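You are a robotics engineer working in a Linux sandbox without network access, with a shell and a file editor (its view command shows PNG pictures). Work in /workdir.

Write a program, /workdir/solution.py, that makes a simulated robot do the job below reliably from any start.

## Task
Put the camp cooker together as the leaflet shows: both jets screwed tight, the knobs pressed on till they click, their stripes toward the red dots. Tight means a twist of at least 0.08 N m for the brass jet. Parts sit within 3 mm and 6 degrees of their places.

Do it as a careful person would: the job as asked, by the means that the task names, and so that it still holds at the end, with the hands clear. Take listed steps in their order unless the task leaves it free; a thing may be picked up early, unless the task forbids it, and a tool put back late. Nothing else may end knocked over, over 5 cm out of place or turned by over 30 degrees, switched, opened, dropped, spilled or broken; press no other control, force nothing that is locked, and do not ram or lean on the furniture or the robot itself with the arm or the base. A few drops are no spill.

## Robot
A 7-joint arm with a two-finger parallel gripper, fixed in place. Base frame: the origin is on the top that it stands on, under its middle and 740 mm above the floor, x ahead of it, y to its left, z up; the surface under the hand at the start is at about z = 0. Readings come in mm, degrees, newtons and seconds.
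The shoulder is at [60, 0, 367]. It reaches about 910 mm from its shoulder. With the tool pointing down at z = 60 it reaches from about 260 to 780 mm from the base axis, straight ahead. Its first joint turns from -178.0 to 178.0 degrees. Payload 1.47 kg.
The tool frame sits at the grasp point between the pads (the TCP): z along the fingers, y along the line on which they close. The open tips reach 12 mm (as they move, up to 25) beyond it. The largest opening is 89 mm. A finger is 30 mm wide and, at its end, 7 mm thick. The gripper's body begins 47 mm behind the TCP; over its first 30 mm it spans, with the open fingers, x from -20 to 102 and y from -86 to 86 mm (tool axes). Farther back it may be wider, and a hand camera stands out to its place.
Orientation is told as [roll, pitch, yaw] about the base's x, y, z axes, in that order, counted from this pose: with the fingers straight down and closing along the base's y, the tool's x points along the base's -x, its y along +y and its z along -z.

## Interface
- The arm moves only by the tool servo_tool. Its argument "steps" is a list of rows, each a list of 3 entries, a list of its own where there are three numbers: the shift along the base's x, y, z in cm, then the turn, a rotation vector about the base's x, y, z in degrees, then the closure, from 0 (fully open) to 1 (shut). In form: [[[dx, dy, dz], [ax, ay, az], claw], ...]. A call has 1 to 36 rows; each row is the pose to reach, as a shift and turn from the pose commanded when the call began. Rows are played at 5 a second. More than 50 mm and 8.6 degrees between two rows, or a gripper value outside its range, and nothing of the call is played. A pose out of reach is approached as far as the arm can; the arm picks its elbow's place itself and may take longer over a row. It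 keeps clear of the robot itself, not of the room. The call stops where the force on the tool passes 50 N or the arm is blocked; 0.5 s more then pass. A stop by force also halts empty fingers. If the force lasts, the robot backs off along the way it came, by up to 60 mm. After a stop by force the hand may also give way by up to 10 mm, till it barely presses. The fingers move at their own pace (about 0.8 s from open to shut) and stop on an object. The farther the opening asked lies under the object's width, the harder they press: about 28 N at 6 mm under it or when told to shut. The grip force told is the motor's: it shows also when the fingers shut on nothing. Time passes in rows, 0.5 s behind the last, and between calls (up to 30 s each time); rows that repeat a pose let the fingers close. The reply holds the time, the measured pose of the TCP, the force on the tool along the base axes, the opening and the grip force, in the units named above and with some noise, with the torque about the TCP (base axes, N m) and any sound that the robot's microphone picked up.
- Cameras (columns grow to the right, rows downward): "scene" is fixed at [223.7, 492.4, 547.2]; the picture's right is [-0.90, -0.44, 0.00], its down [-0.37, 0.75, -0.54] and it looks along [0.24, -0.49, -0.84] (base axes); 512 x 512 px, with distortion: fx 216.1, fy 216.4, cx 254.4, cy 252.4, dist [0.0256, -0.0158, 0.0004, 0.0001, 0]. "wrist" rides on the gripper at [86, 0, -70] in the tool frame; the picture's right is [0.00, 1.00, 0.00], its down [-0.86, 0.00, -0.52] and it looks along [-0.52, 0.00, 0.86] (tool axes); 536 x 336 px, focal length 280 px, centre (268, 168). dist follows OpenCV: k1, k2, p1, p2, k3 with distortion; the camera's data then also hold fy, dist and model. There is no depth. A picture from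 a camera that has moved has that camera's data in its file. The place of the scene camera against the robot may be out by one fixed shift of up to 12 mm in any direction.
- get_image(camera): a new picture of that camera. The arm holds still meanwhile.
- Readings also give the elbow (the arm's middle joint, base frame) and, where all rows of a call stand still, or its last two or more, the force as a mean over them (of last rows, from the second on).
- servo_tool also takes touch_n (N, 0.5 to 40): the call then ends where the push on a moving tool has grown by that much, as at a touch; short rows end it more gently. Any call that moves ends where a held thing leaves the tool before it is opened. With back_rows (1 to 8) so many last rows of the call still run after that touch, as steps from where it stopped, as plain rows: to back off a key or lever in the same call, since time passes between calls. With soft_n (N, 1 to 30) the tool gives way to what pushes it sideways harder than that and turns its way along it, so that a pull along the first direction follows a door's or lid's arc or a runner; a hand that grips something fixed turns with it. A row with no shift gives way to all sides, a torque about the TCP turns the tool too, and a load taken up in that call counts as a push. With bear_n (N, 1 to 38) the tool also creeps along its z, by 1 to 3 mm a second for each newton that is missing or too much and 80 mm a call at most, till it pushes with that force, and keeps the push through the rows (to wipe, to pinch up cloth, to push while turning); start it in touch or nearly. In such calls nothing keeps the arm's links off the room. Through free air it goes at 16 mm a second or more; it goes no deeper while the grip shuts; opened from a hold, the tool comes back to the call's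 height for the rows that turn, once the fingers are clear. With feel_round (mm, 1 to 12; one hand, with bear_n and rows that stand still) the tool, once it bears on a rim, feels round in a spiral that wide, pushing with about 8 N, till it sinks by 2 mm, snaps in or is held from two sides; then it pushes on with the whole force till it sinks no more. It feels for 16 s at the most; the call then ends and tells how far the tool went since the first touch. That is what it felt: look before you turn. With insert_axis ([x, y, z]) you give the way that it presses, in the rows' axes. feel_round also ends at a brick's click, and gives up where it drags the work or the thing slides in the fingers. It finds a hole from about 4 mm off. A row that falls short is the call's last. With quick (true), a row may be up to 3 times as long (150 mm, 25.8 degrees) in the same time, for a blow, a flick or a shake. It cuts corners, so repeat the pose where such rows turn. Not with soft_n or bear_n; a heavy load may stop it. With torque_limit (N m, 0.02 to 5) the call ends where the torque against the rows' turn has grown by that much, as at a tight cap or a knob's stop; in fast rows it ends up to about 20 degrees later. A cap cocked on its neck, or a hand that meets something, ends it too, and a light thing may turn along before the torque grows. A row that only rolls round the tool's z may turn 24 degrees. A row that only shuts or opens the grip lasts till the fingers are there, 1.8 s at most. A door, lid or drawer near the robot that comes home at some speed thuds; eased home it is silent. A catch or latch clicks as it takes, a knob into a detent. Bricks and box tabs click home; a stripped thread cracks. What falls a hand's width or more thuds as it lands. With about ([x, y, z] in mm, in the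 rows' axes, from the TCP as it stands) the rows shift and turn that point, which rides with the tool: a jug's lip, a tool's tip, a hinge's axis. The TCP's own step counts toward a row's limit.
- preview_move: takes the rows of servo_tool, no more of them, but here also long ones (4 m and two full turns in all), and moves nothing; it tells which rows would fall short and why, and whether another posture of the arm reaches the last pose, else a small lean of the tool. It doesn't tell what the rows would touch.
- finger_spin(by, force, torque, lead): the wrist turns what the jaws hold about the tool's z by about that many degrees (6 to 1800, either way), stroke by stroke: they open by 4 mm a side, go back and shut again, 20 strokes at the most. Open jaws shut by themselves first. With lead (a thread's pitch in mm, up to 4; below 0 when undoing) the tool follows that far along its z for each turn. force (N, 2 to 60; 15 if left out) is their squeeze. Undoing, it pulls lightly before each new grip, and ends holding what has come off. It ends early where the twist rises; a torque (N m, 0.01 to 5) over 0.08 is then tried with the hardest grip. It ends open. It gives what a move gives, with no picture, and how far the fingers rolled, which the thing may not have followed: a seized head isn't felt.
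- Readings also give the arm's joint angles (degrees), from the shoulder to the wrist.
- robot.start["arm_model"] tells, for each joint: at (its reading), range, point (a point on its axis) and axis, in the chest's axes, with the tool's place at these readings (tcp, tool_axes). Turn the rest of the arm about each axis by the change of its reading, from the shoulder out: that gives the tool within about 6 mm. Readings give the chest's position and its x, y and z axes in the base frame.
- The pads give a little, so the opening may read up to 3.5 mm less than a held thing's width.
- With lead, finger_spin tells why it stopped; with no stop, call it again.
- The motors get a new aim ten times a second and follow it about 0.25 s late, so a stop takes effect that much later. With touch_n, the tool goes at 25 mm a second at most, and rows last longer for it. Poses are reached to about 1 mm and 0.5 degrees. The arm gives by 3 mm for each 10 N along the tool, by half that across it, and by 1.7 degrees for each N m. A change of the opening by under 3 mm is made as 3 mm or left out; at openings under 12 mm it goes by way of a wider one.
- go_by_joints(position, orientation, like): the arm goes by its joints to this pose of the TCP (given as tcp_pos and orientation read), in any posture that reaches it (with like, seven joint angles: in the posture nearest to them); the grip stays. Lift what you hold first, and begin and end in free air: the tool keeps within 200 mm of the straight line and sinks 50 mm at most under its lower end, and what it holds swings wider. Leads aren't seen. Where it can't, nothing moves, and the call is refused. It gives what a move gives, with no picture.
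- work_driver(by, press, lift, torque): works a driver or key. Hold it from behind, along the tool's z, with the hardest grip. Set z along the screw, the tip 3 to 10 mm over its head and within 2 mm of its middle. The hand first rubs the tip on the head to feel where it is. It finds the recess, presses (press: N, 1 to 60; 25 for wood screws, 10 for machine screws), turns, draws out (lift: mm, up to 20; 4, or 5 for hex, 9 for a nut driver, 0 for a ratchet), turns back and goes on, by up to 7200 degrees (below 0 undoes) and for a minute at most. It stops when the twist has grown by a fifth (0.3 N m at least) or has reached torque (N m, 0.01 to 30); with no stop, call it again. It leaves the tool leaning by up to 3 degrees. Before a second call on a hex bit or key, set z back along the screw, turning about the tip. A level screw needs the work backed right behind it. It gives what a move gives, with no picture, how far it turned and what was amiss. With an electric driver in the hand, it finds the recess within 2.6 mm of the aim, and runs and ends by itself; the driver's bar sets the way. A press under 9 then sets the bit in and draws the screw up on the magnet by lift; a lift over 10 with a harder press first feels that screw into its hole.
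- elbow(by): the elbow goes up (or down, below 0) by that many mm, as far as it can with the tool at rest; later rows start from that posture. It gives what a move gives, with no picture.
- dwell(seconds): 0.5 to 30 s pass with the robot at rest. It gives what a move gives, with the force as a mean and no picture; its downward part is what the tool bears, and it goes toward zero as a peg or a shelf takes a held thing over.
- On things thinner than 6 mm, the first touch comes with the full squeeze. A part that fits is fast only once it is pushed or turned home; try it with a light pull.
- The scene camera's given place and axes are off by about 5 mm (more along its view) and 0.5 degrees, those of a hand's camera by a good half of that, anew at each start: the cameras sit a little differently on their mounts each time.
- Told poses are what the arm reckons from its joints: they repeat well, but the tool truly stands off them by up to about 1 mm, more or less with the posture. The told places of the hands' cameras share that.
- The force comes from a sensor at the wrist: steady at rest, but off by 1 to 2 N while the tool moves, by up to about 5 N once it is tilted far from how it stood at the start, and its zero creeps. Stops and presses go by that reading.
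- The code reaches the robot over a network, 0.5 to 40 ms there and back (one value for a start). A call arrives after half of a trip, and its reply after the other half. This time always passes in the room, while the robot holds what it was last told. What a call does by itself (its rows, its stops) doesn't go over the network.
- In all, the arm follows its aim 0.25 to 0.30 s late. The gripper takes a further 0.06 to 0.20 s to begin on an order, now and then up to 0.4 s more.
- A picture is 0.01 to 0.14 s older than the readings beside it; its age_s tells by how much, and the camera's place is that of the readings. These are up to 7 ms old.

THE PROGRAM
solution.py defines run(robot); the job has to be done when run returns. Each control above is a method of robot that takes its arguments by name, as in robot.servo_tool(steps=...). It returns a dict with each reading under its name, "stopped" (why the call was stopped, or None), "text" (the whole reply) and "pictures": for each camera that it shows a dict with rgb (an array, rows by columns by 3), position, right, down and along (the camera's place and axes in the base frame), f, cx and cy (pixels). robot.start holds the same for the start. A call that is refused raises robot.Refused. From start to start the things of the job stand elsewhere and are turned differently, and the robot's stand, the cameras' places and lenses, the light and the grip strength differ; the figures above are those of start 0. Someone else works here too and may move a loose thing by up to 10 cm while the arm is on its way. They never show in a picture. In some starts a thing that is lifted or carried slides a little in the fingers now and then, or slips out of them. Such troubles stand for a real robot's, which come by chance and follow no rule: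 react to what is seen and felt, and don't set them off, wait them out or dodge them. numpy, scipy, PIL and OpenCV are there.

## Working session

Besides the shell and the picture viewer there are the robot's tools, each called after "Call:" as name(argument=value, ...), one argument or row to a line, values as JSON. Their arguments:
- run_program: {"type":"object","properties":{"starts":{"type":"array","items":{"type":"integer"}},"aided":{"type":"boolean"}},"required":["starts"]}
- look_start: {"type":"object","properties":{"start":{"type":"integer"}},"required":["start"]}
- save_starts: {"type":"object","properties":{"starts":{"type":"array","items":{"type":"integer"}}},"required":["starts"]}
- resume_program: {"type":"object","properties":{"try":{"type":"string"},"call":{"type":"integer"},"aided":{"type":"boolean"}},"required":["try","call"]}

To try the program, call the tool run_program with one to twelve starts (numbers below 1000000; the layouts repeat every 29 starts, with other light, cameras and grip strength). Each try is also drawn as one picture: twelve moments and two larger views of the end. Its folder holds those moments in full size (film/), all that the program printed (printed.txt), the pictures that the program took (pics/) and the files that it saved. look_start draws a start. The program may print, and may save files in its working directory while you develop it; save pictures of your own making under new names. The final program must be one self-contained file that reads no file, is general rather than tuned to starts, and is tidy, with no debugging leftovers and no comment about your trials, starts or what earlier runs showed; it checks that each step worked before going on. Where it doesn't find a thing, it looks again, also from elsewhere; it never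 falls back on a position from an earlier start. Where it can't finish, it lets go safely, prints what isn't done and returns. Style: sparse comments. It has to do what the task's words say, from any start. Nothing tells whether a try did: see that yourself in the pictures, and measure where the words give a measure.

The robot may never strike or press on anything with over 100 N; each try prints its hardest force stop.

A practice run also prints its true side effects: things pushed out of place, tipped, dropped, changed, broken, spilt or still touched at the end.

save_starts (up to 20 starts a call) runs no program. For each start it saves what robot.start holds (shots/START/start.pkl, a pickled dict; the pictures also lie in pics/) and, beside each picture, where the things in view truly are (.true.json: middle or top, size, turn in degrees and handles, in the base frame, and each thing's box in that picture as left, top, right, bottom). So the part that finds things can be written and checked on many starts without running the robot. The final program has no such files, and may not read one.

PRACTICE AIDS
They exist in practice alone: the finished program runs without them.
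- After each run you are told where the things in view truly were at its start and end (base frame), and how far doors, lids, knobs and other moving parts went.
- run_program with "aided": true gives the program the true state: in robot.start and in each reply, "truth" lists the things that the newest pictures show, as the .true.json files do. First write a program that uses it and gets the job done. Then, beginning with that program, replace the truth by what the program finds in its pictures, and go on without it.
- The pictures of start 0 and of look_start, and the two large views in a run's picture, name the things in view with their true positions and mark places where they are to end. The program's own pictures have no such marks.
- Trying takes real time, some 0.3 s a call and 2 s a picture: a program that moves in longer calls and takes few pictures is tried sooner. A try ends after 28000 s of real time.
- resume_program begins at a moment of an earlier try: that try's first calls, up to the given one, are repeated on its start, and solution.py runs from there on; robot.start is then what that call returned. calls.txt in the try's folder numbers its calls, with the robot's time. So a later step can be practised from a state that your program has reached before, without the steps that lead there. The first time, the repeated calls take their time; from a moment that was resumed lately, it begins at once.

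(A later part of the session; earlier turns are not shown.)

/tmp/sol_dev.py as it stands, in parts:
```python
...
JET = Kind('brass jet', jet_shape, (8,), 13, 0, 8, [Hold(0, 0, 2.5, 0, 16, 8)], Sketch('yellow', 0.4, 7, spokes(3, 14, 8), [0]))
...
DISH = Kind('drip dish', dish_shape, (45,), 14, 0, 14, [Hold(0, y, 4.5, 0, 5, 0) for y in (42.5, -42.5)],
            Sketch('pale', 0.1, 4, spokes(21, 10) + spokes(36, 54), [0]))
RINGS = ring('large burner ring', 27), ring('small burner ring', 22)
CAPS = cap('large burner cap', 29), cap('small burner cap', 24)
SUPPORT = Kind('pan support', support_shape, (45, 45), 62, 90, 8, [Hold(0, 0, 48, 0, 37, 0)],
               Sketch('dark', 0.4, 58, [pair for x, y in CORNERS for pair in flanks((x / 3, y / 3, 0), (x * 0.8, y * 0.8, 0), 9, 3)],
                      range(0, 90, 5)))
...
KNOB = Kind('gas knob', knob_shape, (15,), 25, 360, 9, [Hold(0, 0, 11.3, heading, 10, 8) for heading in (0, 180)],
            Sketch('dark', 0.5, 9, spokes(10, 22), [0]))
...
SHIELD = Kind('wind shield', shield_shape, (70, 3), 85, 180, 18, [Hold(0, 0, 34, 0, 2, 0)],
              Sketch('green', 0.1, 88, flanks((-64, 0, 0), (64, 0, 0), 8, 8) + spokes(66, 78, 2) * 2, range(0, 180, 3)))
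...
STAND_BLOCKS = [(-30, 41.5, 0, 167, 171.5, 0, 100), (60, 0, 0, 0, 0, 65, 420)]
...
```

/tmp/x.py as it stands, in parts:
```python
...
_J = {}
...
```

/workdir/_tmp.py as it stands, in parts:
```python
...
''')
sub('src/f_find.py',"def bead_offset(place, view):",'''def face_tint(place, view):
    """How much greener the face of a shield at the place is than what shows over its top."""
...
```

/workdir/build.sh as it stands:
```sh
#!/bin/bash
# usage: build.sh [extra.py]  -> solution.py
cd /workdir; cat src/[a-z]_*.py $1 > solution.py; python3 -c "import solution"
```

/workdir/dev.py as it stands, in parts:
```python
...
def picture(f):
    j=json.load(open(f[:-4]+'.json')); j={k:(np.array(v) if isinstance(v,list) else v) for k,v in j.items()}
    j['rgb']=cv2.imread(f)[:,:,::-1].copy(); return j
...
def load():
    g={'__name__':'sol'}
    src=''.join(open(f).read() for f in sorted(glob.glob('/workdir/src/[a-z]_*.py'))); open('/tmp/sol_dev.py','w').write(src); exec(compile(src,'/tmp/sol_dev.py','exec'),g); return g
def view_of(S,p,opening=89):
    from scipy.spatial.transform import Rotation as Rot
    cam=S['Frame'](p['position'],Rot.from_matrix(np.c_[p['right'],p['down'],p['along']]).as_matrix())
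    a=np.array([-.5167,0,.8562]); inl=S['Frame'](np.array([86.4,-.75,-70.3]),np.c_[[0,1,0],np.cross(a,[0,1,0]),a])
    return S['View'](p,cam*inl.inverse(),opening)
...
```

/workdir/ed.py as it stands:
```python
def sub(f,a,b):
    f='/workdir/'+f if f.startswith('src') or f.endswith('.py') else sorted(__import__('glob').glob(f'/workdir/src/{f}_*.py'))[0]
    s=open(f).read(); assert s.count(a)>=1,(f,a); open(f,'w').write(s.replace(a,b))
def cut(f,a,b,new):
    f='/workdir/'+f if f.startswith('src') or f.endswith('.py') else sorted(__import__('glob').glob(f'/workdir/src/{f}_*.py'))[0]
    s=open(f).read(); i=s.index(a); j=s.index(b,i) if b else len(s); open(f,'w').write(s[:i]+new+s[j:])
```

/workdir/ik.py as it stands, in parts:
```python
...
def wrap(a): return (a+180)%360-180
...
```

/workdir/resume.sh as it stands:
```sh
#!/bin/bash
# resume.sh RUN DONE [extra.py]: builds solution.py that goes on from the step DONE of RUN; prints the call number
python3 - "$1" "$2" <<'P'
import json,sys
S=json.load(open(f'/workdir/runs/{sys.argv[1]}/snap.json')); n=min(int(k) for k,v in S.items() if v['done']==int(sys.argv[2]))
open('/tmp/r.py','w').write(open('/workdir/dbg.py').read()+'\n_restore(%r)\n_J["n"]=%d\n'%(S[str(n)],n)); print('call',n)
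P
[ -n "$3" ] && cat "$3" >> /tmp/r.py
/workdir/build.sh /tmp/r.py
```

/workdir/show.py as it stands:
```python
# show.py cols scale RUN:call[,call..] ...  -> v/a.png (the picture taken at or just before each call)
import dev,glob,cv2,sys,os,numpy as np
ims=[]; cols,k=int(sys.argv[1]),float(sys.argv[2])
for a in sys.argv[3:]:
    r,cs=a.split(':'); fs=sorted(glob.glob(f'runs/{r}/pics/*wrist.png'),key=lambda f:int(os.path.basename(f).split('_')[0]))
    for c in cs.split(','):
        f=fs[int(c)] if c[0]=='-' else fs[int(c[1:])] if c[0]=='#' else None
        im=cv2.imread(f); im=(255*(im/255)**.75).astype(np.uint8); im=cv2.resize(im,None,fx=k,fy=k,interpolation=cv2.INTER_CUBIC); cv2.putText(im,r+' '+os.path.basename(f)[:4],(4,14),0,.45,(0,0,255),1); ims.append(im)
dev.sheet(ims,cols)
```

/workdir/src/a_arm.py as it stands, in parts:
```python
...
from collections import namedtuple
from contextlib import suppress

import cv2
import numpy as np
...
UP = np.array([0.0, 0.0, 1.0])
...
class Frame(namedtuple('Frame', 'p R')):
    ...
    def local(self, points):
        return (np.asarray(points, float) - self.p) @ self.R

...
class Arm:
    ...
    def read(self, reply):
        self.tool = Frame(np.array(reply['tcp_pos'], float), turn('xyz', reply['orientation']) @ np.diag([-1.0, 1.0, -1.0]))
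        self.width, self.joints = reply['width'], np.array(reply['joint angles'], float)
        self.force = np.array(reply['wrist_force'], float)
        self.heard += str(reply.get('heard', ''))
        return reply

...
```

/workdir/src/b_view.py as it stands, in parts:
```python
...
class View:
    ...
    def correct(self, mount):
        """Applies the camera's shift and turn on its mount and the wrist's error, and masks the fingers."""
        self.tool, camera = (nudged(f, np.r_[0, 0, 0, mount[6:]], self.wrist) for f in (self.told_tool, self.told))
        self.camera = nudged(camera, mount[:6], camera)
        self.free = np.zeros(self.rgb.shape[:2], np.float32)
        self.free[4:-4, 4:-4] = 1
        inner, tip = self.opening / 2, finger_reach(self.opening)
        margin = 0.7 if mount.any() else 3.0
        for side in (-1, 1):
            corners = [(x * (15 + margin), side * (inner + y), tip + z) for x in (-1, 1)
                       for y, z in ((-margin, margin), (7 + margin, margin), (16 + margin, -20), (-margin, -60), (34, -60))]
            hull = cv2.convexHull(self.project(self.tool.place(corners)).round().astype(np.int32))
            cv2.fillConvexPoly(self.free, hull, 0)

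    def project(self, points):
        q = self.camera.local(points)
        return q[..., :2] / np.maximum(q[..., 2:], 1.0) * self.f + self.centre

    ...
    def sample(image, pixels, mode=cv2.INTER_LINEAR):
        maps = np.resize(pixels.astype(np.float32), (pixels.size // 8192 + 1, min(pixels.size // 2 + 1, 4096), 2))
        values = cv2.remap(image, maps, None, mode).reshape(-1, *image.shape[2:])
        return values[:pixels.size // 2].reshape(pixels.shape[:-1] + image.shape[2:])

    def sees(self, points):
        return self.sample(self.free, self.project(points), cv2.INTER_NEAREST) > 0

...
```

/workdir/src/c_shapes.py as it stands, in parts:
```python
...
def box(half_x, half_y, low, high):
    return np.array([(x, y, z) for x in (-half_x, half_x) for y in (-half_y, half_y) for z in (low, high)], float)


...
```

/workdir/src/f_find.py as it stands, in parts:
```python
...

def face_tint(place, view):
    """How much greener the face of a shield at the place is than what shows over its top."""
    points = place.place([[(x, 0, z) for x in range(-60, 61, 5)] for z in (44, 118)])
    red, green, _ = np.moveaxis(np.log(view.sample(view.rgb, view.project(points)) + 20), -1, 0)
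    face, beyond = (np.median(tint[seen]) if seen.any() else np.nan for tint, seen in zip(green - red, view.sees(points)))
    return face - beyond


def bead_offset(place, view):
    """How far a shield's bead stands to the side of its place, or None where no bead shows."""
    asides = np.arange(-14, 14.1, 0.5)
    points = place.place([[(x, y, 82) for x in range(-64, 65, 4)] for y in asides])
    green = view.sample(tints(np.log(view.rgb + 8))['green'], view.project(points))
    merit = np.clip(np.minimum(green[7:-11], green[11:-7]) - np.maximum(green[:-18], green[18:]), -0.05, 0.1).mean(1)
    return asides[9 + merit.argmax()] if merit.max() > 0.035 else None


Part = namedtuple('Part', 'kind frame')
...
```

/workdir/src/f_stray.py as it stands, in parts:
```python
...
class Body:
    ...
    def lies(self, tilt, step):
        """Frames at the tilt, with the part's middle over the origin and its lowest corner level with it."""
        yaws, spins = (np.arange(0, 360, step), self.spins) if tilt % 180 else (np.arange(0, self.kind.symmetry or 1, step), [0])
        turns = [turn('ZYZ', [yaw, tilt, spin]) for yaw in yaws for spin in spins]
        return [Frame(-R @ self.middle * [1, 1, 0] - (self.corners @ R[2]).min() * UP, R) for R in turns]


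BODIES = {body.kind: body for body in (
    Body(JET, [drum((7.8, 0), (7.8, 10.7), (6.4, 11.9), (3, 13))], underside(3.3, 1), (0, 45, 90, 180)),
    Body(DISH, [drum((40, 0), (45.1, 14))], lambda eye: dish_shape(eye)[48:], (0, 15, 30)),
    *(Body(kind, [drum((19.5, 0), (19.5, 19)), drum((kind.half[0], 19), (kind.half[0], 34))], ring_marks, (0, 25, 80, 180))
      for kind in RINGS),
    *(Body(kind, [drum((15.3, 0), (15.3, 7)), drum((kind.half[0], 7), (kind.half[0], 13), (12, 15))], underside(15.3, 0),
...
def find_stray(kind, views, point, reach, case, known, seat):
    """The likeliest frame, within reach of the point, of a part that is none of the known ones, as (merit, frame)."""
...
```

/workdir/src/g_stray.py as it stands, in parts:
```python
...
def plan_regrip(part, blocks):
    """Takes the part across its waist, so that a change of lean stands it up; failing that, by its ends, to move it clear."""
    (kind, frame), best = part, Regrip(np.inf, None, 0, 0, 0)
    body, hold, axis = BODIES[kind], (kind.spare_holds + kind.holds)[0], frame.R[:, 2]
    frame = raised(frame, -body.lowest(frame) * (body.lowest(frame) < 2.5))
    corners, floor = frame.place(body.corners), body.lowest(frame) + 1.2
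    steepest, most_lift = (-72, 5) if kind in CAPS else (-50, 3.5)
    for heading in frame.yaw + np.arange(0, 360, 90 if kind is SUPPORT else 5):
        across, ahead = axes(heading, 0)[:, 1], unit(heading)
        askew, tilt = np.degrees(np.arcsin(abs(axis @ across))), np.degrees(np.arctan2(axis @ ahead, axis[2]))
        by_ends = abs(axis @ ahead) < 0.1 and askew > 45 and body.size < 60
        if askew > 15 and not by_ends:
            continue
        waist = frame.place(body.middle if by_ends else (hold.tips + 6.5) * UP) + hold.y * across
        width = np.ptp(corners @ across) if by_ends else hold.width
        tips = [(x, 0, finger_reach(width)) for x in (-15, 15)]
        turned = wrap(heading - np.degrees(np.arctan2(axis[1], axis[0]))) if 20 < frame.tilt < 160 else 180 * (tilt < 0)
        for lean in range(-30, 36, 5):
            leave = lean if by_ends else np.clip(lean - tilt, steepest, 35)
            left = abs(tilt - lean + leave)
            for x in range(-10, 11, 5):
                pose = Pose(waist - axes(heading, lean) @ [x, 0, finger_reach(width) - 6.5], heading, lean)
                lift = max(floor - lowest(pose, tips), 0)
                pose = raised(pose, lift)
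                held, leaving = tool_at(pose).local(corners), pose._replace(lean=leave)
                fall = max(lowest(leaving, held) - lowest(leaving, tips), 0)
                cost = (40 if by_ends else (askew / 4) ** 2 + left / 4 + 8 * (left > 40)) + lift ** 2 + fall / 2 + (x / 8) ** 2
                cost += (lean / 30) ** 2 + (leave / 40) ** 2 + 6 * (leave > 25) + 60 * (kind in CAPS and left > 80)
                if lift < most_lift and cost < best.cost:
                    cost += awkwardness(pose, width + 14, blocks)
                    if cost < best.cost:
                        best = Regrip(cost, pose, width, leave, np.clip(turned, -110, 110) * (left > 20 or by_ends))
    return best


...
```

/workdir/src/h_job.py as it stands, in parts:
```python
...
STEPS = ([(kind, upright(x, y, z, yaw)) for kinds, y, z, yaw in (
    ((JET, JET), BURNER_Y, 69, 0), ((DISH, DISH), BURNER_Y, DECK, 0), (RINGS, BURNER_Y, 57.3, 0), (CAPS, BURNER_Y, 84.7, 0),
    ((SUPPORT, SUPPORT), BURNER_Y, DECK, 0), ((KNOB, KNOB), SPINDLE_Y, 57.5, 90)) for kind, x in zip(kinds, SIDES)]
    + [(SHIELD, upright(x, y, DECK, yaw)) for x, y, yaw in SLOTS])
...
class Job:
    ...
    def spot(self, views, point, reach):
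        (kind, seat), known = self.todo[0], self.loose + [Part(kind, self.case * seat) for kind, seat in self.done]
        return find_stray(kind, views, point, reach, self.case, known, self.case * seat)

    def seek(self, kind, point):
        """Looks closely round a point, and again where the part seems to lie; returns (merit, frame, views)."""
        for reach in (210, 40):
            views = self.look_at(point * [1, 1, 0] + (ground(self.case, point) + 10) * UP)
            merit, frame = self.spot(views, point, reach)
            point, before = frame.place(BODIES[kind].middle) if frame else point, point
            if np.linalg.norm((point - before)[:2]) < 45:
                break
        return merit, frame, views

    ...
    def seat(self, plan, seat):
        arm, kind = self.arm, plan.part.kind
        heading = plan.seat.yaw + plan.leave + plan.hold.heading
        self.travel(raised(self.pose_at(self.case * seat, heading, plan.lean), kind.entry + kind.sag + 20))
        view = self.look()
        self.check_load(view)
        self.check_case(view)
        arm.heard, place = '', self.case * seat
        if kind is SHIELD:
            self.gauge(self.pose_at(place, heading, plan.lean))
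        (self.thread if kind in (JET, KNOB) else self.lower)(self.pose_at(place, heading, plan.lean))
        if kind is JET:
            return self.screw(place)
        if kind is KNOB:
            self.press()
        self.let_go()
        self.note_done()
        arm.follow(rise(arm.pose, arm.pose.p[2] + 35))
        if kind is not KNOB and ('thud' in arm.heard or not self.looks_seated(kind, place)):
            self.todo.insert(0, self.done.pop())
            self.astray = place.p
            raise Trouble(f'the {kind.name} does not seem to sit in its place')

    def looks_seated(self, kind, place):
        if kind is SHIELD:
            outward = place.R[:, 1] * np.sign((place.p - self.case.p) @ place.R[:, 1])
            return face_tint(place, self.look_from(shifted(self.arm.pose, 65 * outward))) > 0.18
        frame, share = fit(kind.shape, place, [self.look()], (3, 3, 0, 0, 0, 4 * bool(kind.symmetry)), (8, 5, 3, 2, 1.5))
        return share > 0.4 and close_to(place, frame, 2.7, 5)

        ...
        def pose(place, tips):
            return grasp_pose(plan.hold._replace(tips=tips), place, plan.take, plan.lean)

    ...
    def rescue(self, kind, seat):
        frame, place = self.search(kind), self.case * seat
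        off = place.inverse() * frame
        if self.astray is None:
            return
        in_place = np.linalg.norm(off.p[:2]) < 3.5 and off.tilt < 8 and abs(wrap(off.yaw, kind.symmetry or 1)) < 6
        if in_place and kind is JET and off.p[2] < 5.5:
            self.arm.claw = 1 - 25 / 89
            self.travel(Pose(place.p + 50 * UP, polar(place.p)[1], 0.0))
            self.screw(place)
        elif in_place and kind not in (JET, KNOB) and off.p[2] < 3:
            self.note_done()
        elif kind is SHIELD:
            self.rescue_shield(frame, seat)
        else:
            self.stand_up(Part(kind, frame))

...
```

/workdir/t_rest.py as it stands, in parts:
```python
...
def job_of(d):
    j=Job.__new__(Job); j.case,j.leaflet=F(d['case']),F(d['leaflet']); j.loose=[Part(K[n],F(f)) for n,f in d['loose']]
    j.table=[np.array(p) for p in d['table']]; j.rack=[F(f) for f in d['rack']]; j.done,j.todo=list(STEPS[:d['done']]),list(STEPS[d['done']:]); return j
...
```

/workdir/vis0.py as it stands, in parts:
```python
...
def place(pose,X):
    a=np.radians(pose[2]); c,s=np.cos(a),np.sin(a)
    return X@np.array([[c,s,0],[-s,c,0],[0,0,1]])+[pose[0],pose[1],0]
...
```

Call:
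run_program(
  starts=[61,62,63,64,65,66],
  aided=true,
)

```text
start 61: the program ran to its end; ended at 1127 s after 514 calls; force stops 0; side effects: none; picture: runs/068_start61/film.png
truly, at the start (base frame, mm): cooker case middle [377.0, 146.0, 39.0], turned -97.0 degrees; drip dish middle [277.0, 563.0, 7.0], turned -166.0 degrees; large burner ring middle [397.0, -220.0, 17.0], turned -149.0 degrees; large burner cap middle [230.0, -324.0, 8.0], turned -14.0 degrees; pan support middle [70.0, 367.0, 31.0], turned 130.0 degrees; drip dish middle [593.0, -209.0, 7.0], turned 106.0 degrees; small burner ring middle [217.0, -209.0, 17.0], turned 101.0 degrees; small burner cap middle [278.0, -125.0, 8.0], turned -67.0 degrees; pan support middle [460.0, -361.0, 31.0], turned 35.0 degrees; wind shield middle [370.0, 492.0, 49.0], turned -88.0 degrees; wind shield middle [412.0, 493.0, 49.0], turned -88.0 degrees; wind shield middle [454.0, 495.0, 49.0], turned -88.0 degrees; wind shield middle [496.0, 496.0, 49.0], turned -88.0 degrees; gas knob middle [416.0, -83.0, 13.0], turned 5.0 degrees; brass jet middle [371.0, -120.0, 7.0], turned -3.0 degrees; gas knob middle [91.0, -189.0, 13.0], turned -70.0 degrees
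truly, at the end (base frame, mm): cooker case middle [376.0, 146.0, 39.0], turned -96.0 degrees; drip dish middle [277.0, 563.0, 7.0], turned -166.0 degrees; large burner ring middle [397.0, -220.0, 17.0], turned -149.0 degrees; large burner cap middle [230.0, -324.0, 8.0], turned -14.0 degrees; pan support middle [70.0, 366.0, 31.0], turned 130.0 degrees; drip dish middle [593.0, -209.0, 7.0], turned 106.0 degrees; small burner ring middle [217.0, -209.0, 17.0], turned 101.0 degrees; small burner cap middle [278.0, -125.0, 8.0], turned -67.0 degrees; pan support middle [460.0, -361.0, 31.0], turned 35.0 degrees; wind shield middle [370.0, 492.0, 49.0], turned -88.0 degrees; wind shield middle [412.0, 493.0, 49.0], turned -88.0 degrees; wind shield middle [454.0, 495.0, 49.0], turned -88.0 degrees; wind shield middle [496.0, 496.0, 49.0], turned -88.0 degrees; brass jet middle [209.0, 378.0, 7.0], turned 10.0 degrees; gas knob middle [416.0, -83.0, 13.0], turned 5.0 degrees; gas knob middle [91.0, -189.0, 13.0], turned -70.0 degrees
Not done: brass jet, drip dish, drip dish, large burner ring, small burner ring, large burner cap, small burner cap, pan support, pan support, gas knob, gas knob, wind shield, wind shield, wind shield, wind shield 
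tilts [2, 2, 2, 2]
VERDICT 2 drip dish [-314.1 -162.1  -55.1] tilt 0 yaw 0; 3 drip dish [252.3 248.1 -55.1] tilt 0 yaw 0; 4 large burner ring [447.7  55.  -57.1] tilt 0 yaw 0; 5 small burner ring [ 299.3 -125.   -57.1] tilt 0 yaw 0; 6 large burner cap [571.8 -97.7 -85.1] tilt 0 yaw 0; 7 small burner cap [208.3 -75.  -85.1] tilt 0 yaw 0; 8 pan support [ -92.8 -342.8  -55.1] tilt 0 yaw -43; 9 pan support [-252.8 -342.8  -55.1] tilt 0 yaw -43; 10 gas knob [309.4 150.8 -57.1] tilt 0 yaw 102; 11 gas knob [149.4 150.8 -57.1] tilt 0 yaw 102; 12 wind shield [-181.7  -15.4  -48.8] tilt 2 yaw -81; 13 wind shield [-272.9  -59.9  -48.8] tilt 2 yaw 9; 14 wind shield [-424.7  -59.9  -48.8] tilt 2 yaw 9; 15 wind shield [-495.2  -56.9  -48.8] tilt 2 yaw -81
[49 #14 65s] SURVEY 16 of 16 [380.5 152.8   0. ] -97.2 [ 3.6 -0.4 -1.2  0.1 -0.1 -0.2  0.1 -0.   0.8] [552. 12
[76 #17 226s] BRASS JET [207.9  -8.1] cost 16 lean 18 detour r146 b-2 t-17 r418 b68 t0
[89 #19 248s] TROUBLE stopped in row 12: the held thing left the tool; the commanded pose is now the measured 
[128 #27 312s] SEEK brass jet 1.95 [217.6 258.1   7.8] tilt 95 [(array([219., 256.,   8.]), 87)]
[128 #27 312s] REGRIP cost 16 [217.3 262.9  30.3] tw 35 35 -> -50.0 0
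[155 #31 372s] SEEK brass jet 2.08 [244.8 430.7   6. ] tilt 178 [(array([246., 431.,   7.]), 180)]
[155 #31 372s] REGRIP cost inf
[155 #31 372s] DRAG
[176 #35 422s] SEEK brass jet 2.02 [216.1 382.1   6.4] tilt 179 [(array([217., 382.,   7.]), 180)]
[176 #35 422s] REGRIP cost inf
END 1126.9 todo ['brass jet', 'drip dish', 'drip dish', 'large burner ring', 'small burner ring', 'large burner cap', 'small burner cap', 'pan support', 'pan support', 'gas knob', 'gas knob', 'wind shield', 'wind shield', 'wind shield', 'wind shield']

start 62: the program ran to its end; ended at 1133 s after 532 calls; force stops 0; side effects: none; picture: runs/068_start62/film.png
truly, at the start (base frame, mm): cooker case middle [282.0, 174.0, 39.0], turned -101.0 degrees; drip dish middle [77.0, 551.0, 7.0], turned -175.0 degrees; large burner ring middle [437.0, -289.0, 17.0], turned -109.0 degrees; large burner cap middle [324.0, -318.0, 8.0], turned -120.0 degrees; pan support middle [210.0, 455.0, 31.0], turned -58.0 degrees; drip dish middle [463.0, -97.0, 7.0], turned -82.0 degrees; small burner ring middle [308.0, -142.0, 17.0], turned -98.0 degrees; small burner cap middle [621.0, -93.0, 8.0], turned -82.0 degrees; pan support middle [581.0, -261.0, 31.0], turned -139.0 degrees; wind shield middle [364.0, 471.0, 49.0], turned -88.0 degrees; wind shield middle [406.0, 472.0, 49.0], turned -88.0 degrees; wind shield middle [448.0, 473.0, 49.0], turned -88.0 degrees; wind shield middle [490.0, 474.0, 49.0], turned -88.0 degrees; brass jet middle [467.0, 120.0, 7.0], turned -27.0 degrees; gas knob middle [221.0, -55.0, 13.0], turned 162.0 degrees; brass jet middle [479.0, 30.0, 7.0], turned -156.0 degrees
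truly, at the end (base frame, mm): cooker case middle [282.0, 173.0, 39.0], turned -101.0 degrees; drip dish middle [280.0, 100.0, 62.0], turned 103.0 degrees; large burner ring middle [311.0, 257.0, 74.0], turned -19.0 degrees; large burner cap middle [311.0, 257.0, 93.0], turned -21.0 degrees; pan support middle [280.0, 100.0, 86.0], turned -101.0 degrees; drip dish middle [310.0, 257.0, 62.0], turned -3.0 degrees; small burner cap middle [281.0, 100.0, 93.0], turned 57.0 degrees; pan support middle [311.0, 257.0, 86.0], turned -11.0 degrees; wind shield middle [321.0, 336.0, 98.0], turned 169.0 degrees; wind shield middle [392.0, 236.0, 98.0], turned -101.0 degrees; wind shield middle [361.0, 89.0, 98.0], turned -101.0 degrees; wind shield middle [260.0, 21.0, 98.0], turned 169.0 degrees; gas knob middle [188.0, 117.0, 70.0], turned -101.0 degrees; gas knob middle [218.0, 275.0, 70.0], turned -101.0 degrees; cooker leaflet middle [659.0, 184.0, 133.0], turned -92.0 degrees
tilts [0, 2, 0, 0]
VERDICT 10 gas knob [160.7   0.2   0. ] tilt 0 yaw -0
[51 #14 65s] SURVEY 16 of 16 [286.3 180.    0. ] -101.0 [ 2.6  0.3  1.3 -0.2  0.2 -0.1 -0.   0.1 -0. ] [564. 1
[83 #18 224s] TROUBLE the brass jet was not gripped
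[108 #26 272s] SEEK brass jet 1.94 [495.7 101.4   7.5] tilt 1 [(array([496., 102.,   7.]), 0)]
[293 #61 676s] GAS KNOB [ 109.4 -185.3] cost 11 lean 9 detour r189 b-74 t-9 r388 b-40 t30
[347 #66 774s] GAS KNOB [220.7 -54.8] cost 23 lean 15 detour r167 b-18 t-25 r387 b-39 t-30
END 1132.9 todo []

start 63: the program ran to its end; ended at 1165 s after 561 calls; force stops 0; side effects: none; picture: runs/068_start63/film.png
truly, at the start (base frame, mm): cooker case middle [277.0, 30.0, 39.0], turned -86.0 degrees; drip dish middle [176.0, 494.0, 7.0], turned 35.0 degrees; large burner ring middle [176.0, -433.0, 17.0], turned 87.0 degrees; large burner cap middle [522.0, -309.0, 8.0], turned -93.0 degrees; pan support middle [95.0, 298.0, 31.0], turned 49.0 degrees; drip dish middle [473.0, -113.0, 7.0], turned -86.0 degrees; small burner ring middle [342.0, -461.0, 17.0], turned -40.0 degrees; small burner cap middle [236.0, -268.0, 8.0], turned 124.0 degrees; pan support middle [424.0, -335.0, 31.0], turned -80.0 degrees; wind shield middle [344.0, 358.0, 49.0], turned -107.0 degrees; wind shield middle [384.0, 345.0, 49.0], turned -107.0 degrees; wind shield middle [424.0, 333.0, 49.0], turned -107.0 degrees; wind shield middle [464.0, 320.0, 49.0], turned -107.0 degrees; gas knob middle [536.0, -386.0, 13.0], turned 122.0 degrees; gas knob middle [501.0, 75.0, 13.0], turned -74.0 degrees; cooker leaflet middle [661.0, 37.0, 133.0], turned -97.0 degrees
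truly, at the end (base frame, mm): cooker case middle [277.0, 30.0, 39.0], turned -85.0 degrees; drip dish middle [295.0, -41.0, 62.0], turned -41.0 degrees; large burner ring middle [282.0, 118.0, 74.0], turned -168.0 degrees; large burner cap middle [282.0, 119.0, 93.0], turned -48.0 degrees; pan support middle [283.0, 118.0, 86.0], turned 5.0 degrees; drip dish middle [282.0, 118.0, 62.0], turned -53.0 degrees; small burner ring middle [294.0, -41.0, 74.0], turned 15.0 degrees; small burner cap middle [295.0, -41.0, 93.0], turned 179.0 degrees; pan support middle [295.0, -42.0, 86.0], turned 4.0 degrees; wind shield middle [271.0, 199.0, 98.0], turned -175.0 degrees; wind shield middle [363.0, 121.0, 98.0], turned -85.0 degrees; wind shield middle [376.0, -31.0, 98.0], turned 94.0 degrees; wind shield middle [297.0, -121.0, 98.0], turned -175.0 degrees; gas knob middle [188.0, 111.0, 70.0], turned -85.0 degrees; gas knob middle [201.0, -49.0, 70.0], turned -85.0 degrees; cooker leaflet middle [661.0, 37.0, 133.0], turned -97.0 degrees
tilts [2, 1, 0, 0]
VERDICT all right
[52 #14 74s] SURVEY 16 of 16 [279.7  37.3   0. ] -85.5 [-0.6  0.1 -1.6  0.1  0.1  0.1 -0.  -0.1  0.1] [562.  5
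[298 #54 655s] TROUBLE stopped in row 7: the held thing left the tool; the commanded pose is now the measured 
[326 #62 714s] SEEK gas knob 2.00 [ 524.9 -374.8   13. ] tilt 0 [(array([ 525., -374.,   13.]), 0)]
[348 #65 760s] GAS KNOB [501.5  74.6] cost 16 lean 0 detour r447 b9 t35 r389 b-40 t-60
[357 #67 774s] TROUBLE stopped in row 9: the held thing left the tool; the commanded pose is now the measured 
[373 #71 801s] SEEK gas knob 1.98 [485.1   3.9  13.3] tilt 0 [(array([485.,   4.,  13.]), 0)]
[373 #71 801s] GAS KNOB [485.1   3.9] cost 16 lean 0 detour r425 b0 t42 r389 b-40 t-30
END 1165.2 todo []

start 64: the program ran to its end; ended at 1019 s after 501 calls; force stops 0; side effects: none; picture: runs/068_start64/film.png
truly, at the start (base frame, mm): cooker case middle [273.0, 56.0, 39.0], turned -94.0 degrees; drip dish middle [93.0, 538.0, 7.0], turned -42.0 degrees; large burner ring middle [377.0, -438.0, 17.0], turned 22.0 degrees; large burner cap middle [313.0, -333.0, 8.0], turned -173.0 degrees; pan support middle [176.0, 374.0, 31.0], turned -38.0 degrees; drip dish middle [447.0, -288.0, 7.0], turned 63.0 degrees; small burner ring middle [352.0, -180.0, 17.0], turned -170.0 degrees; small burner cap middle [43.0, -309.0, 8.0], turned 74.0 degrees; pan support middle [607.0, -329.0, 31.0], turned -20.0 degrees; wind shield middle [327.0, 334.0, 49.0], turned -58.0 degrees; wind shield middle [363.0, 356.0, 49.0], turned -58.0 degrees; wind shield middle [398.0, 379.0, 49.0], turned -58.0 degrees; wind shield middle [434.0, 401.0, 49.0], turned -58.0 degrees; gas knob middle [286.0, -237.0, 13.0], turned 110.0 degrees; cooker leaflet middle [614.0, 109.0, 133.0], turned -85.0 degrees
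truly, at the end (base frame, mm): cooker case middle [272.0, 57.0, 39.0], turned -94.0 degrees; drip dish middle [278.0, -17.0, 62.0], turned -135.0 degrees; large burner ring middle [290.0, 142.0, 74.0], turned 108.0 degrees; large burner cap middle [291.0, 143.0, 93.0], turned -87.0 degrees; pan support middle [280.0, -17.0, 86.0], turned -94.0 degrees; drip dish middle [291.0, 143.0, 62.0], turned 108.0 degrees; small burner ring middle [280.0, -17.0, 74.0], turned -125.0 degrees; small burner cap middle [280.0, -17.0, 93.0], turned 161.0 degrees; pan support middle [291.0, 143.0, 86.0], turned -4.0 degrees; wind shield middle [292.0, 225.0, 98.0], turned 176.0 degrees; wind shield middle [372.0, 133.0, 98.0], turned -94.0 degrees; wind shield middle [361.0, -20.0, 98.0], turned -94.0 degrees; wind shield middle [270.0, -97.0, 98.0], turned 176.0 degrees; gas knob middle [197.0, 149.0, 70.0], turned -94.0 degrees; gas knob middle [185.0, -10.0, 70.0], turned -94.0 degrees; cooker leaflet middle [614.0, 109.0, 133.0], turned -85.0 degrees
tilts [3, 0, 0, 0]
VERDICT all right
[52 #14 66s] SURVEY 16 of 16 [276.5  63.6   0. ] -94.0 [-0.8 -0.   1.7  0.  -0.   0.1 -0.1 -0.2  0. ] [516. 10
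END 1019.3 todo []

start 65: the program ran to its end; ended at 2201 s after 1023 calls; force stops 0; side effects: none; picture: runs/068_start65/film.png
truly, at the start (base frame, mm): cooker case middle [295.0, 206.0, 39.0], turned 92.0 degrees; drip dish middle [123.0, 615.0, 7.0], turned -114.0 degrees; large burner ring middle [425.0, -232.0, 17.0], turned 164.0 degrees; large burner cap middle [159.0, -140.0, 8.0], turned 10.0 degrees; pan support middle [75.0, 337.0, 31.0], turned 122.0 degrees; drip dish middle [477.0, -88.0, 7.0], turned 84.0 degrees; small burner ring middle [295.0, -46.0, 17.0], turned 114.0 degrees; small burner cap middle [376.0, -77.0, 8.0], turned 41.0 degrees; pan support middle [537.0, -253.0, 31.0], turned 178.0 degrees; wind shield middle [242.0, 502.0, 49.0], turned -80.0 degrees; wind shield middle [284.0, 509.0, 49.0], turned -80.0 degrees; wind shield middle [325.0, 517.0, 49.0], turned -80.0 degrees; wind shield middle [366.0, 524.0, 49.0], turned -80.0 degrees; gas knob middle [232.0, -202.0, 13.0], turned -59.0 degrees; gas knob middle [215.0, -49.0, 13.0], turned 84.0 degrees; cooker leaflet middle [582.0, 223.0, 133.0], turned -93.0 degrees
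truly, at the end (base frame, mm): cooker case middle [295.0, 206.0, 39.0], turned 92.0 degrees; drip dish middle [285.0, 118.0, 62.0], turned 178.0 degrees; large burner ring middle [285.0, 118.0, 74.0], turned -135.0 degrees; large burner cap middle [285.0, 118.0, 93.0], turned 82.0 degrees; pan support middle [281.0, 278.0, 86.0], turned 92.0 degrees; drip dish middle [281.0, 277.0, 62.0], turned 156.0 degrees; small burner cap middle [281.0, 278.0, 93.0], turned 102.0 degrees; pan support middle [285.0, 118.0, 86.0], turned -178.0 degrees; wind shield middle [292.0, 37.0, 98.0], turned -178.0 degrees; wind shield middle [200.0, 272.0, 98.0], turned -88.0 degrees; wind shield middle [283.0, 358.0, 98.0], turned -178.0 degrees; wind shield middle [202.0, 121.0, 98.0], turned -88.0 degrees; gas knob middle [379.0, 121.0, 70.0], turned 91.0 degrees; gas knob middle [375.0, 281.0, 70.0], turned 91.0 degrees; cooker leaflet middle [582.0, 223.0, 133.0], turned -93.0 degrees; shield rack middle [305.0, 513.0, 13.0], turned -80.0 degrees
tilts [2, 1, 0, 2]
VERDICT all right
[50 #14 71s] SURVEY 16 of 16 [292.4 198.4   0. ] 91.7 [-0.6 -1.9  5.5  0.   0.1 -0.2  0.2  0.1 -0. ] [484. 226
[286 #53 663s] TROUBLE the gas knob was not gripped
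[323 #61 728s] SEEK gas knob 1.97 [ 164.8 -244.5   12.8] tilt 1 [(array([ 164., -245.,   13.]), 0)]
[452 #75 956s] TROUBLE the wind shield does not seem to sit in its place
[475 #79 986s] SEEK wind shield 1.09 [203.6 117.4 110.6] tilt 19 [(array([205., 119.,  98.]), 3)]
[529 #97 1128s] SEEK wind shield 0.74 [258.3 401.6  27.7] tilt 64 [(array([285., 509.,  49.]), 0)]
[529 #97 1128s] DRAG
[579 #105 1243s] SEEK wind shield 1.41 [196.3 120.1  96.5] tilt 1 [(array([200., 121.,  97.]), 5)]
[579 #105 1243s] DRAG
[627 #113 1359s] SEEK wind shield 1.47 [196.5 118.2  96.7] tilt 1 [(array([200., 121.,  97.]), 5)]
END 2200.8 todo []

start 66: the program ran to its end; ended at 1047 s after 512 calls; force stops 0; side effects: none; picture: runs/068_start66/film.png
truly, at the start (base frame, mm): cooker case middle [299.0, 77.0, 39.0], turned -91.0 degrees; drip dish middle [252.0, 555.0, 7.0], turned 91.0 degrees; large burner ring middle [287.0, -283.0, 17.0], turned 55.0 degrees; large burner cap middle [194.0, -329.0, 8.0], turned -112.0 degrees; pan support middle [179.0, 431.0, 31.0], turned 127.0 degrees; drip dish middle [416.0, -208.0, 7.0], turned -102.0 degrees; small burner ring middle [559.0, -143.0, 17.0], turned -173.0 degrees; small burner cap middle [453.0, -56.0, 8.0], turned 101.0 degrees; pan support middle [469.0, -348.0, 31.0], turned 29.0 degrees; wind shield middle [329.0, 390.0, 49.0], turned -102.0 degrees; wind shield middle [370.0, 381.0, 49.0], turned -102.0 degrees; wind shield middle [411.0, 373.0, 49.0], turned -102.0 degrees; wind shield middle [452.0, 364.0, 49.0], turned -102.0 degrees; gas knob middle [268.0, -213.0, 13.0], turned 174.0 degrees; gas knob middle [444.0, 65.0, 13.0], turned 115.0 degrees; cooker leaflet middle [653.0,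 117.0, 133.0], turned -94.0 degrees
truly, at the end (base frame, mm): cooker case middle [298.0, 77.0, 39.0], turned -91.0 degrees; drip dish middle [311.0, 164.0, 62.0], turned 31.0 degrees; large burner ring middle [312.0, 164.0, 74.0], turned 134.0 degrees; large burner cap middle [312.0, 164.0, 93.0], turned -13.0 degrees; pan support middle [310.0, 3.0, 86.0], turned 89.0 degrees; drip dish middle [310.0, 5.0, 62.0], turned -72.0 degrees; small burner ring middle [310.0, 4.0, 74.0], turned -63.0 degrees; small burner cap middle [309.0, 4.0, 93.0], turned 111.0 degrees; pan support middle [312.0, 163.0, 86.0], turned 90.0 degrees; wind shield middle [308.0, 242.0, 98.0], turned 179.0 degrees; wind shield middle [392.0, 7.0, 98.0], turned -91.0 degrees; wind shield middle [305.0, -74.0, 98.0], turned 179.0 degrees; wind shield middle [394.0, 158.0, 98.0], turned -91.0 degrees; gas knob middle [217.0, 165.0, 70.0], turned -90.0 degrees; gas knob middle [216.0, 5.0, 70.0], turned -91.0 degrees; cooker leaflet middle [653.0, 117.0, 133.0], turned -94.0 degrees
tilts [2, 0, 4, 0]
VERDICT all right
[52 #14 62s] SURVEY 16 of 16 [301.3  84.    0. ] -90.6 [ 1.1 -3.4  0.8  0.2  0.3  0.2 -0.   0.1 -0. ] [552. 13
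[89 #17 235s] BRASS JET [ 201.2 -132.9] cost 19 lean 9 detour r192 b-43 t-26 r358 b64 t0
[330 #57 712s] GAS KNOB [443.8  65.5] cost 16 lean 0 detour r389 b9 t-15 r389 b-40 t60
END 1047.0 todo []
```

```bash
cd /workdir; grep "SEEK\|REGRIP\|TROUBLE" runs/068_start61/log.txt | cut -c1-120 | sed -n '7,14p'; echo; grep -h "FACE" runs/068_start6[2-6]/log.txt | cut -c1-80 | awk '{$1=$2=$3=""; print}' | tr '\n' ';'; echo; grep "SEEK\|TROUBLE\|DRAG\|thud" runs/068_start65/log.txt | cut -c1-130 | sed -n '9,30p'
```

```text
[176 #35 422s] REGRIP cost inf
[213 #43 497s] SEEK brass jet 2.16 [215.7 382.1   6.9] tilt 178 [(array([216., 382.,   7.]), 180)]
[213 #43 497s] REGRIP cost inf
[234 #47 544s] SEEK brass jet 2.08 [230.3 357.5   6. ] tilt 179 [(array([231., 357.,   7.]), 180)]
[234 #47 544s] REGRIP cost inf
[270 #55 618s] SEEK brass jet 2.11 [229.3 358.6   6.5] tilt 178 [(array([230., 359.,   7.]), 180)]
[270 #55 618s] REGRIP cost inf
[304 #63 689s] SEEK brass jet 2.10 [224.9 362.6   6.8] tilt 178 [(array([226., 363.,   7.]), 180)]

   FACE 0.43 [25 23] [ 84.4 62.9 220.8];   FACE 0.50 [25 22] [-85.6 66.9 220.1];   FACE 0.47 [25 22] [-85. 66.3 220.1];   FACE 0.36 [25 22] [102.6 -67.2 212.7];   FACE 0.47 [25 22] [ 86.7 66.4 222.7];   FACE 0.48 [25 23] [-87.9 62.2 222.8];   FACE 0.46 [25 22] [ 86.8 66. 222.4];   FACE 0.23 [25 23] [ 87.9 -63.2 223. ];   FACE 0.46 [25 22] [ 85.7 66.3 219.6];   FACE 0.50 [25 22] [-86.2 62.6 219.7];   FACE 0.49 [25 23] [-85.6 62.7 220. ];   FACE 0.34 [25 21] [106.4 -73.2 220.8];   FACE 0.39 [25 23] [-86.5 63.3 215.8];   FACE 0.12 [25 14] [128.1 44.4 198.8];   FACE 0.37 [25 22] [ 85.1 66.6 216.1];   FACE 0.41 [25 23] [-84.8 -65.7 215.4];   FACE 0.43 [25 23] [ 88.8 64.5 219.7];   FACE 0.65 [25 23] [-87.7 64.7 219.3];   FACE 0.65 [25 23] [-89.3 64.3 219.1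];   FACE 0.38 [25 23] [ 88.9 -65. 219.5];
[627 #113 1359s] SEEK wind shield 1.47 [196.5 118.2  96.7] tilt 1 [(array([200., 121.,  97.]), 5)]
[627 #113 1359s] DRAG
[674 #121 1466s] SEEK wind shield 1.23 [205.6 120.7  95.6] tilt 4 [(array([206., 121.,  97.]), 5)]
[746 #139 1623s] SEEK wind shield 1.24 [289.1  51.2 175.9] tilt 21 [(array([292.,  38.,  98.]), 0)]
[746 #139 1623s] DRAG
[793 #147 1725s] SEEK wind shield 1.24 [279.   77.6 135.4] tilt 88 [(array([206., 121.,  97.]), 5)]
[856 #165 1864s] SEEK wind shield 0.56 [365.3 242.7  58.6] tilt 84 [(array([206., 121.,  97.]), 5)]
[865 #165 1896s] TROUBLE the wind shield was not gripped
[907 #173 1979s] SEEK wind shield 1.58 [206.3 120.8  96.8] tilt 4 [(array([206., 121.,  97.]), 5)]
```

```bash
cd /workdir; grep -h "FACE" runs/068_start63/log.txt | tail -1 | cut -c1-30; ./py <<'E'
from ed import *
F='src/f_stray.py'; G='src/g_stray.py'
sub(G,"        waist = frame.place(body.middle if by_ends else (hold.tips + 6.5) * UP) + hold.y * across\n","        waist = frame.place(body.middle if by_ends or kind is JET else (hold.tips + 6.5) * UP) + hold.y * across\n")
import dev
S=dev.load(); globals().update({k:v for k,v in S.items() if not k.startswith('__')})
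B=np.array(STAND_BLOCKS,float)
for kind,tilts in ((JET,(45,90,135,165,180)),(DISH,(15,30)),(RINGS[0],(25,67,90,180)),(RINGS[1],(82,90,180)),(CAPS[0],(25,90,160,173,180)),(CAPS[1],(25,39,90,180)),(KNOB,(45,90,126,180)),(SUPPORT,(0,12,25))):
    out=[]
    for t in tilts:
        L=BODIES[kind].lies(t,90); R=[plan_regrip(Part(kind,l._replace(p=l.p+[330,-250,0])),B) for l in L]
        out.append('%d: '%t+','.join(sorted({'inf' if r.pose is None else '%d>%.0f'%(r.pose.lean,r.lean) for r in R})))
    print(kind.name,' | '.join(out))
E
python3 show.py 2 1 "068_start65:#75" "068_start63:#$(grep -h FACE runs/068_start63/log.txt | tail -1 | sed 's/.*#\([0-9]*\) .*/\1/')"
```

```text
[520 #92 1102s] FACE 0.23 [25 
brass jet 45: 5>-40 | 90: 0>-50 | 135: 5>-50 | 165: 0>-50 | 180: 0>-50
drip dish 15: -5>10,5>-10 | 30: -15>15,15>-15
large burner ring 25: -10>15,10>-15 | 67: 25>-42 | 90: 35>-50 | 180: 35>-50
small burner ring 82: 35>-47 | 90: 35>-50 | 180: 35>-50
large burner cap 25: -15>10,15>-10 | 90: 30>-60 | 160: 35>-72 | 173: 35>-72 | 180: 35>-72
small burner cap 25: -15>10,15>-10 | 39: -25>14,25>-14 | 90: 30>-60 | 180: 35>-72
gas knob 45: -30>15,35>-10 | 90: 35>-50 | 126: 35>-50 | 180: 35>-50
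pan support 0: 0>0 | 12: -5>7,5>-7 | 25: -10>15,10>-15/tmp/sol_dev.py:1135: RuntimeWarning: invalid value encountered in arcsin
  askew, tilt = np.degrees(np.arcsin(abs(axis @ across))), np.degrees(np.arctan2(axis @ ahead, axis[2]))
```

View /workdir/v/a.png

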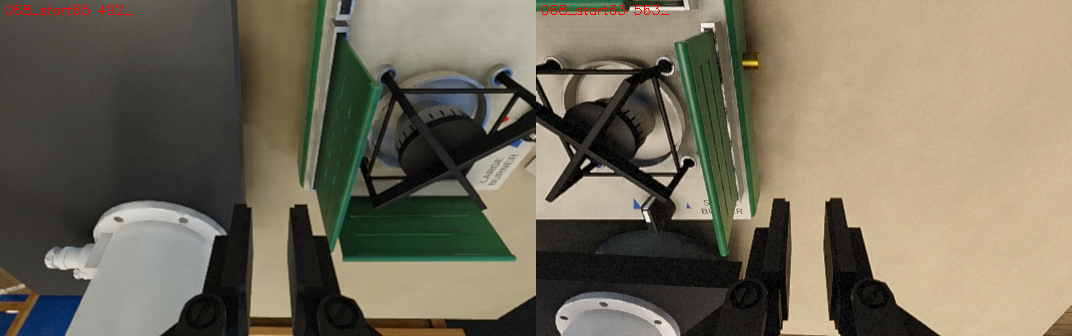

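```bash
cd /workdir; ./py <<'E'
from ed import *
F='src/f_stray.py'; G='src/g_stray.py'
sub(G,"np.arcsin(abs(axis @ across))","np.arcsin(min(abs(axis @ across), 1))")
sub(G,"steepest, most_lift = (-72, 5) if kind in CAPS else (-50, 3.5)","steepest, most_lift, falls_back = (-72, 5, 80) if kind in CAPS else (-50, 4, 100)")
sub(G,"60 * (kind in CAPS and left > 80)","60 * (left > falls_back)")
sub(G,"8 * (left > 40))","8 * (left > 30))")
cut('src/f_find.py',"def face_tint(","def bead_offset(",'''def face_tint(place, view):
    """How much greener the face of a shield at the place is than the cooker behind it."""
    behind = -45 * np.sign(place.local(view.camera.p)[1])
    points = place.place([[(x, y, z) for x in range(-50, 51, 4)] for y, z in ((0, 44), (behind, 30))])
    red, green, _ = np.moveaxis(np.log(view.sample(view.rgb, view.project(points)) + 20), -1, 0)
    face, cooker = (np.median(tint[seen]) if seen.any() else 0 for tint, seen in zip(green - red, view.sees(points)))
    return face - cooker


''')
sub('h',"65 * outward))) > 0.18","65 * outward))) > 0.1")
sub('h',"and ('thud' in arm.heard or not self.looks_seated(kind, place)):","and not self.looks_seated(kind, place):")
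sub('h',"        in_place = np.linalg.norm(off.p[:2]) < 3.5 and off.tilt < 8 and abs(wrap(off.yaw, kind.symmetry or 1)) < 6\n",
"""        aside = np.linalg.norm(off.place(BODIES[kind].middle)[:2])
        in_place = aside < (7.5 if kind is SHIELD else 3.5) and off.tilt < 8 and abs(wrap(off.yaw, kind.symmetry or 1)) < 6
""")
sub('b',"""            hull = cv2.convexHull(self.project(self.tool.place(corners)).round().astype(np.int32))
            cv2.fillConvexPoly(self.free, hull, 0)
""","""            self.hide(self.tool.place(corners))

    def hide(self, corners):
        cv2.fillConvexPoly(self.free, cv2.convexHull(self.project(corners).round().astype(np.int32)), 0)
""")
sub('h',"""        (kind, seat), known = self.todo[0], self.loose + [Part(kind, self.case * seat) for kind, seat in self.done]
        return find_stray(kind, views, point, reach, self.case, known, self.case * seat)""","""        (kind, seat), fitted = self.todo[0], [Part(kind, self.case * seat) for kind, seat in self.done]
        for view, part in product(views, fitted):
            if part.kind is SHIELD:
                view.hide(part.frame.place(box(72, 5, 18, 86)))
        return find_stray(kind, views, point, reach, self.case, self.loose + fitted, self.case * seat)""")
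sub('a',"from contextlib import suppress\n","from contextlib import suppress\nfrom itertools import product\n")
E
cat > /tmp/t2.py <<'E'
import sys; sys.path.insert(0,'/workdir')
from t_rest import *
import os
def views(run,ks,d,opening=89):
    P=sorted(glob.glob(f'runs/{run}/pics/*wrist.png'),key=lambda f:int(os.path.basename(f).split('_')[0])); V=[dev.view_of(S,dev.picture(P[k]),opening) for k in ks]
    for v in V: v.correct(np.array(d['mount']))
    return V
for run in ['068_start%d'%k for k in range(62,67)]+['067_start74']:
    D=json.load(open(f'runs/{run}/snap.json')); d=[x for x in D.values() if x['done']==13][0]; j=job_of(d)
    ks=[int(k) for k in re.findall(r'#(\d+) \d+s\] FACE',open(f'runs/{run}/log.txt').read())]; idx=[12,13,14,15] if len(ks)==4 else [12,13,13,14,14,15,15]
    print(run,['%.2f'%face_tint(j.case*STEPS[i][1],v) for i,v in zip(idx,views(run,ks,d,15))])
run='068_start65'; d=[x for x in json.load(open(f'runs/{run}/snap.json')).values() if x['done']==13][0]; j=job_of(d); place=j.case*STEPS[13][1]
for k,pt in ((79,place.p),(105,place.p),(113,place.p),(121,place.p),(139,np.array([285.,60,0])),(147,np.array([280.,70,0])),(173,place.p)):
    m,f=j.spot(views(run,range(k-3,k+1),d),pt,210 if pt is place.p else 40); print(k,'%.2f'%m,place.local(f.place(42.5*UP)),'%.0f'%f.tilt)
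E
python3 /tmp/t2.py
```

```text
068_start62 ['0.40', '0.50', '0.44', '0.38']
068_start63 ['0.50', '0.49', '0.46', '0.23']
068_start64 ['0.49', '0.51', '0.47', '0.38']
068_start65 ['0.39', '0.44', '0.39', '0.49']
068_start66 ['0.45', '0.67', '0.64', '0.46']
067_start74 ['0.49', '0.00', '0.04', '0.00', '0.36', '0.00', '0.00']
79 1.59 [-1.65 -2.31 41.62] 2
105 1.42 [ 0.41  6.71 41.36] 1
113 1.43 [ 0.51  6.6  41.53] 1
121 1.14 [ 0.56 -3.04 40.01] 3
139 1.64 [-92.4  -83.38  -7.65] 2
147 1.39 [ 0.42  6.26 43.84] 18
173 1.54 [ 0.63 -3.24 41.47] 4
```

```bash
cd /workdir; grep -h "SEEK wind" runs/04[4-9]*/log.txt runs/05*/log.txt | sed 's/.*shield //; s/array//; s/  */ /g' | cut -c1-75 | tr '\n' ';'; echo; ls runs/067_start74/pics | head -3; sed -i 's/    ks=\[int(k) for/    ks=[int(k)-("067" in run) for/; s/^for run in .*/for run in ["067_start74"]:/; /^run=/,$d' /tmp/t2.py; python3 /tmp/t2.py
```

```text
1.95 [311.3 311.7 92.8] tilt 89 [(([311., 312., 93.]), 89)];2.09 [121.9 355.1 2.1] tilt 88 [(([122., 355., 2.]), 89)];2.02 [ 252.4 -112.3 28.8] tilt 46 [(([ 253., -112., 30.]), 46)];2.03 [ 253.5 -110.9 29.2] tilt 46 [(([ 254., -111., 30.]), 46)];1.42 [ 254.4 -108.6 28. ] tilt 44 [(([ 254., -108., 31.]), 44)];1.70 [ 253.2 -110.1 27.6] tilt 47 [(([ 254., -111., 30.]), 46)];0.89 [323.9 353.4 97.2] tilt 88 [(([284., 368., 49.]), 3)];1.50 [287.4 402.2 48.5] tilt 3 [(([284., 368., 49.]), 3)];2.17 [152.8 507.7 2. ] tilt 89 [(([153., 508., 2.]), 89)];2.13 [152.1 507.2 2.4] tilt 88 [(([152., 507., 2.]), 89)];1.67 [265.8 -99.8 44. ] tilt 23 [(([266., -99., 39.]), 24)];1.38 [523.2 420.9 47.1] tilt 3 [(([523., 420., 49.]), 2)];2.00 [491.4 474.4 48.7] tilt 0 [(([491., 474., 49.]), 0)];1.26 [367.5 469.1 20.1] tilt 79 [(([321., 474., 49.]), 3)];0.91 [388.6 305.2 120.1] tilt 67 [(([366.,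 341., 98.]), 0)];1.57 [302.8 487.4 48.3] tilt 2 [(([310., 499., 49.]), 0)];2.09 [ 92.5 422.5 1.4] tilt 88 [(([ 93., 422., 2.]), 89)];1.71 [261. -16. 41.3] tilt 22 [(([261., -16., 40.]), 23)];2.13 [ 434.7 -107.8 41.1] tilt 0 [(([ 435., -108., 43.]), 0)];
413_wrist.json
413_wrist.png
421_wrist.json
067_start74 ['0.55', '-0.01', '0.55', '-0.00', '0.60', '0.00', '0.47']
```

```bash
cd /workdir; ./py <<'E'
from ed import *
sub('b',"""            self.hide(self.tool.place(corners))

    def hide(self, corners):
        cv2.fillConvexPoly(self.free, cv2.convexHull(self.project(corners).round().astype(np.int32)), 0)
""","""            hull = cv2.convexHull(self.project(self.tool.place(corners)).round().astype(np.int32))
            cv2.fillConvexPoly(self.free, hull, 0)
""")
cut('h',"        (kind, seat), fitted = self.todo[0]","    def seek(self","""        (kind, seat), known = self.todo[0], self.loose + [Part(kind, self.case * seat) for kind, seat in self.done]
        return find_stray(kind, views, point, reach, self.case, known, self.case * seat)

""")
sub('a',"from itertools import product\n","")
E
cat > /tmp/y.py <<'E'
_J['lines']=14
_adv0=Job.advance
_first=[1]
def _adv1(job):
    _J['k']=_J.get('k',0)+1
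    if _J['k']>8: return job.todo.clear()
    _adv0(job)
    if _first:
        _first.pop(); job.loose=[p for p in job.loose if not (p.kind is JET)]; job.astray=np.array([245.,430,0]); job.arm.claw=0
    if job.astray is None: job.todo.clear()
Job.advance=_adv1
E
./resume.sh 068_start61 1 /tmp/y.py
```

```text
call 76
```

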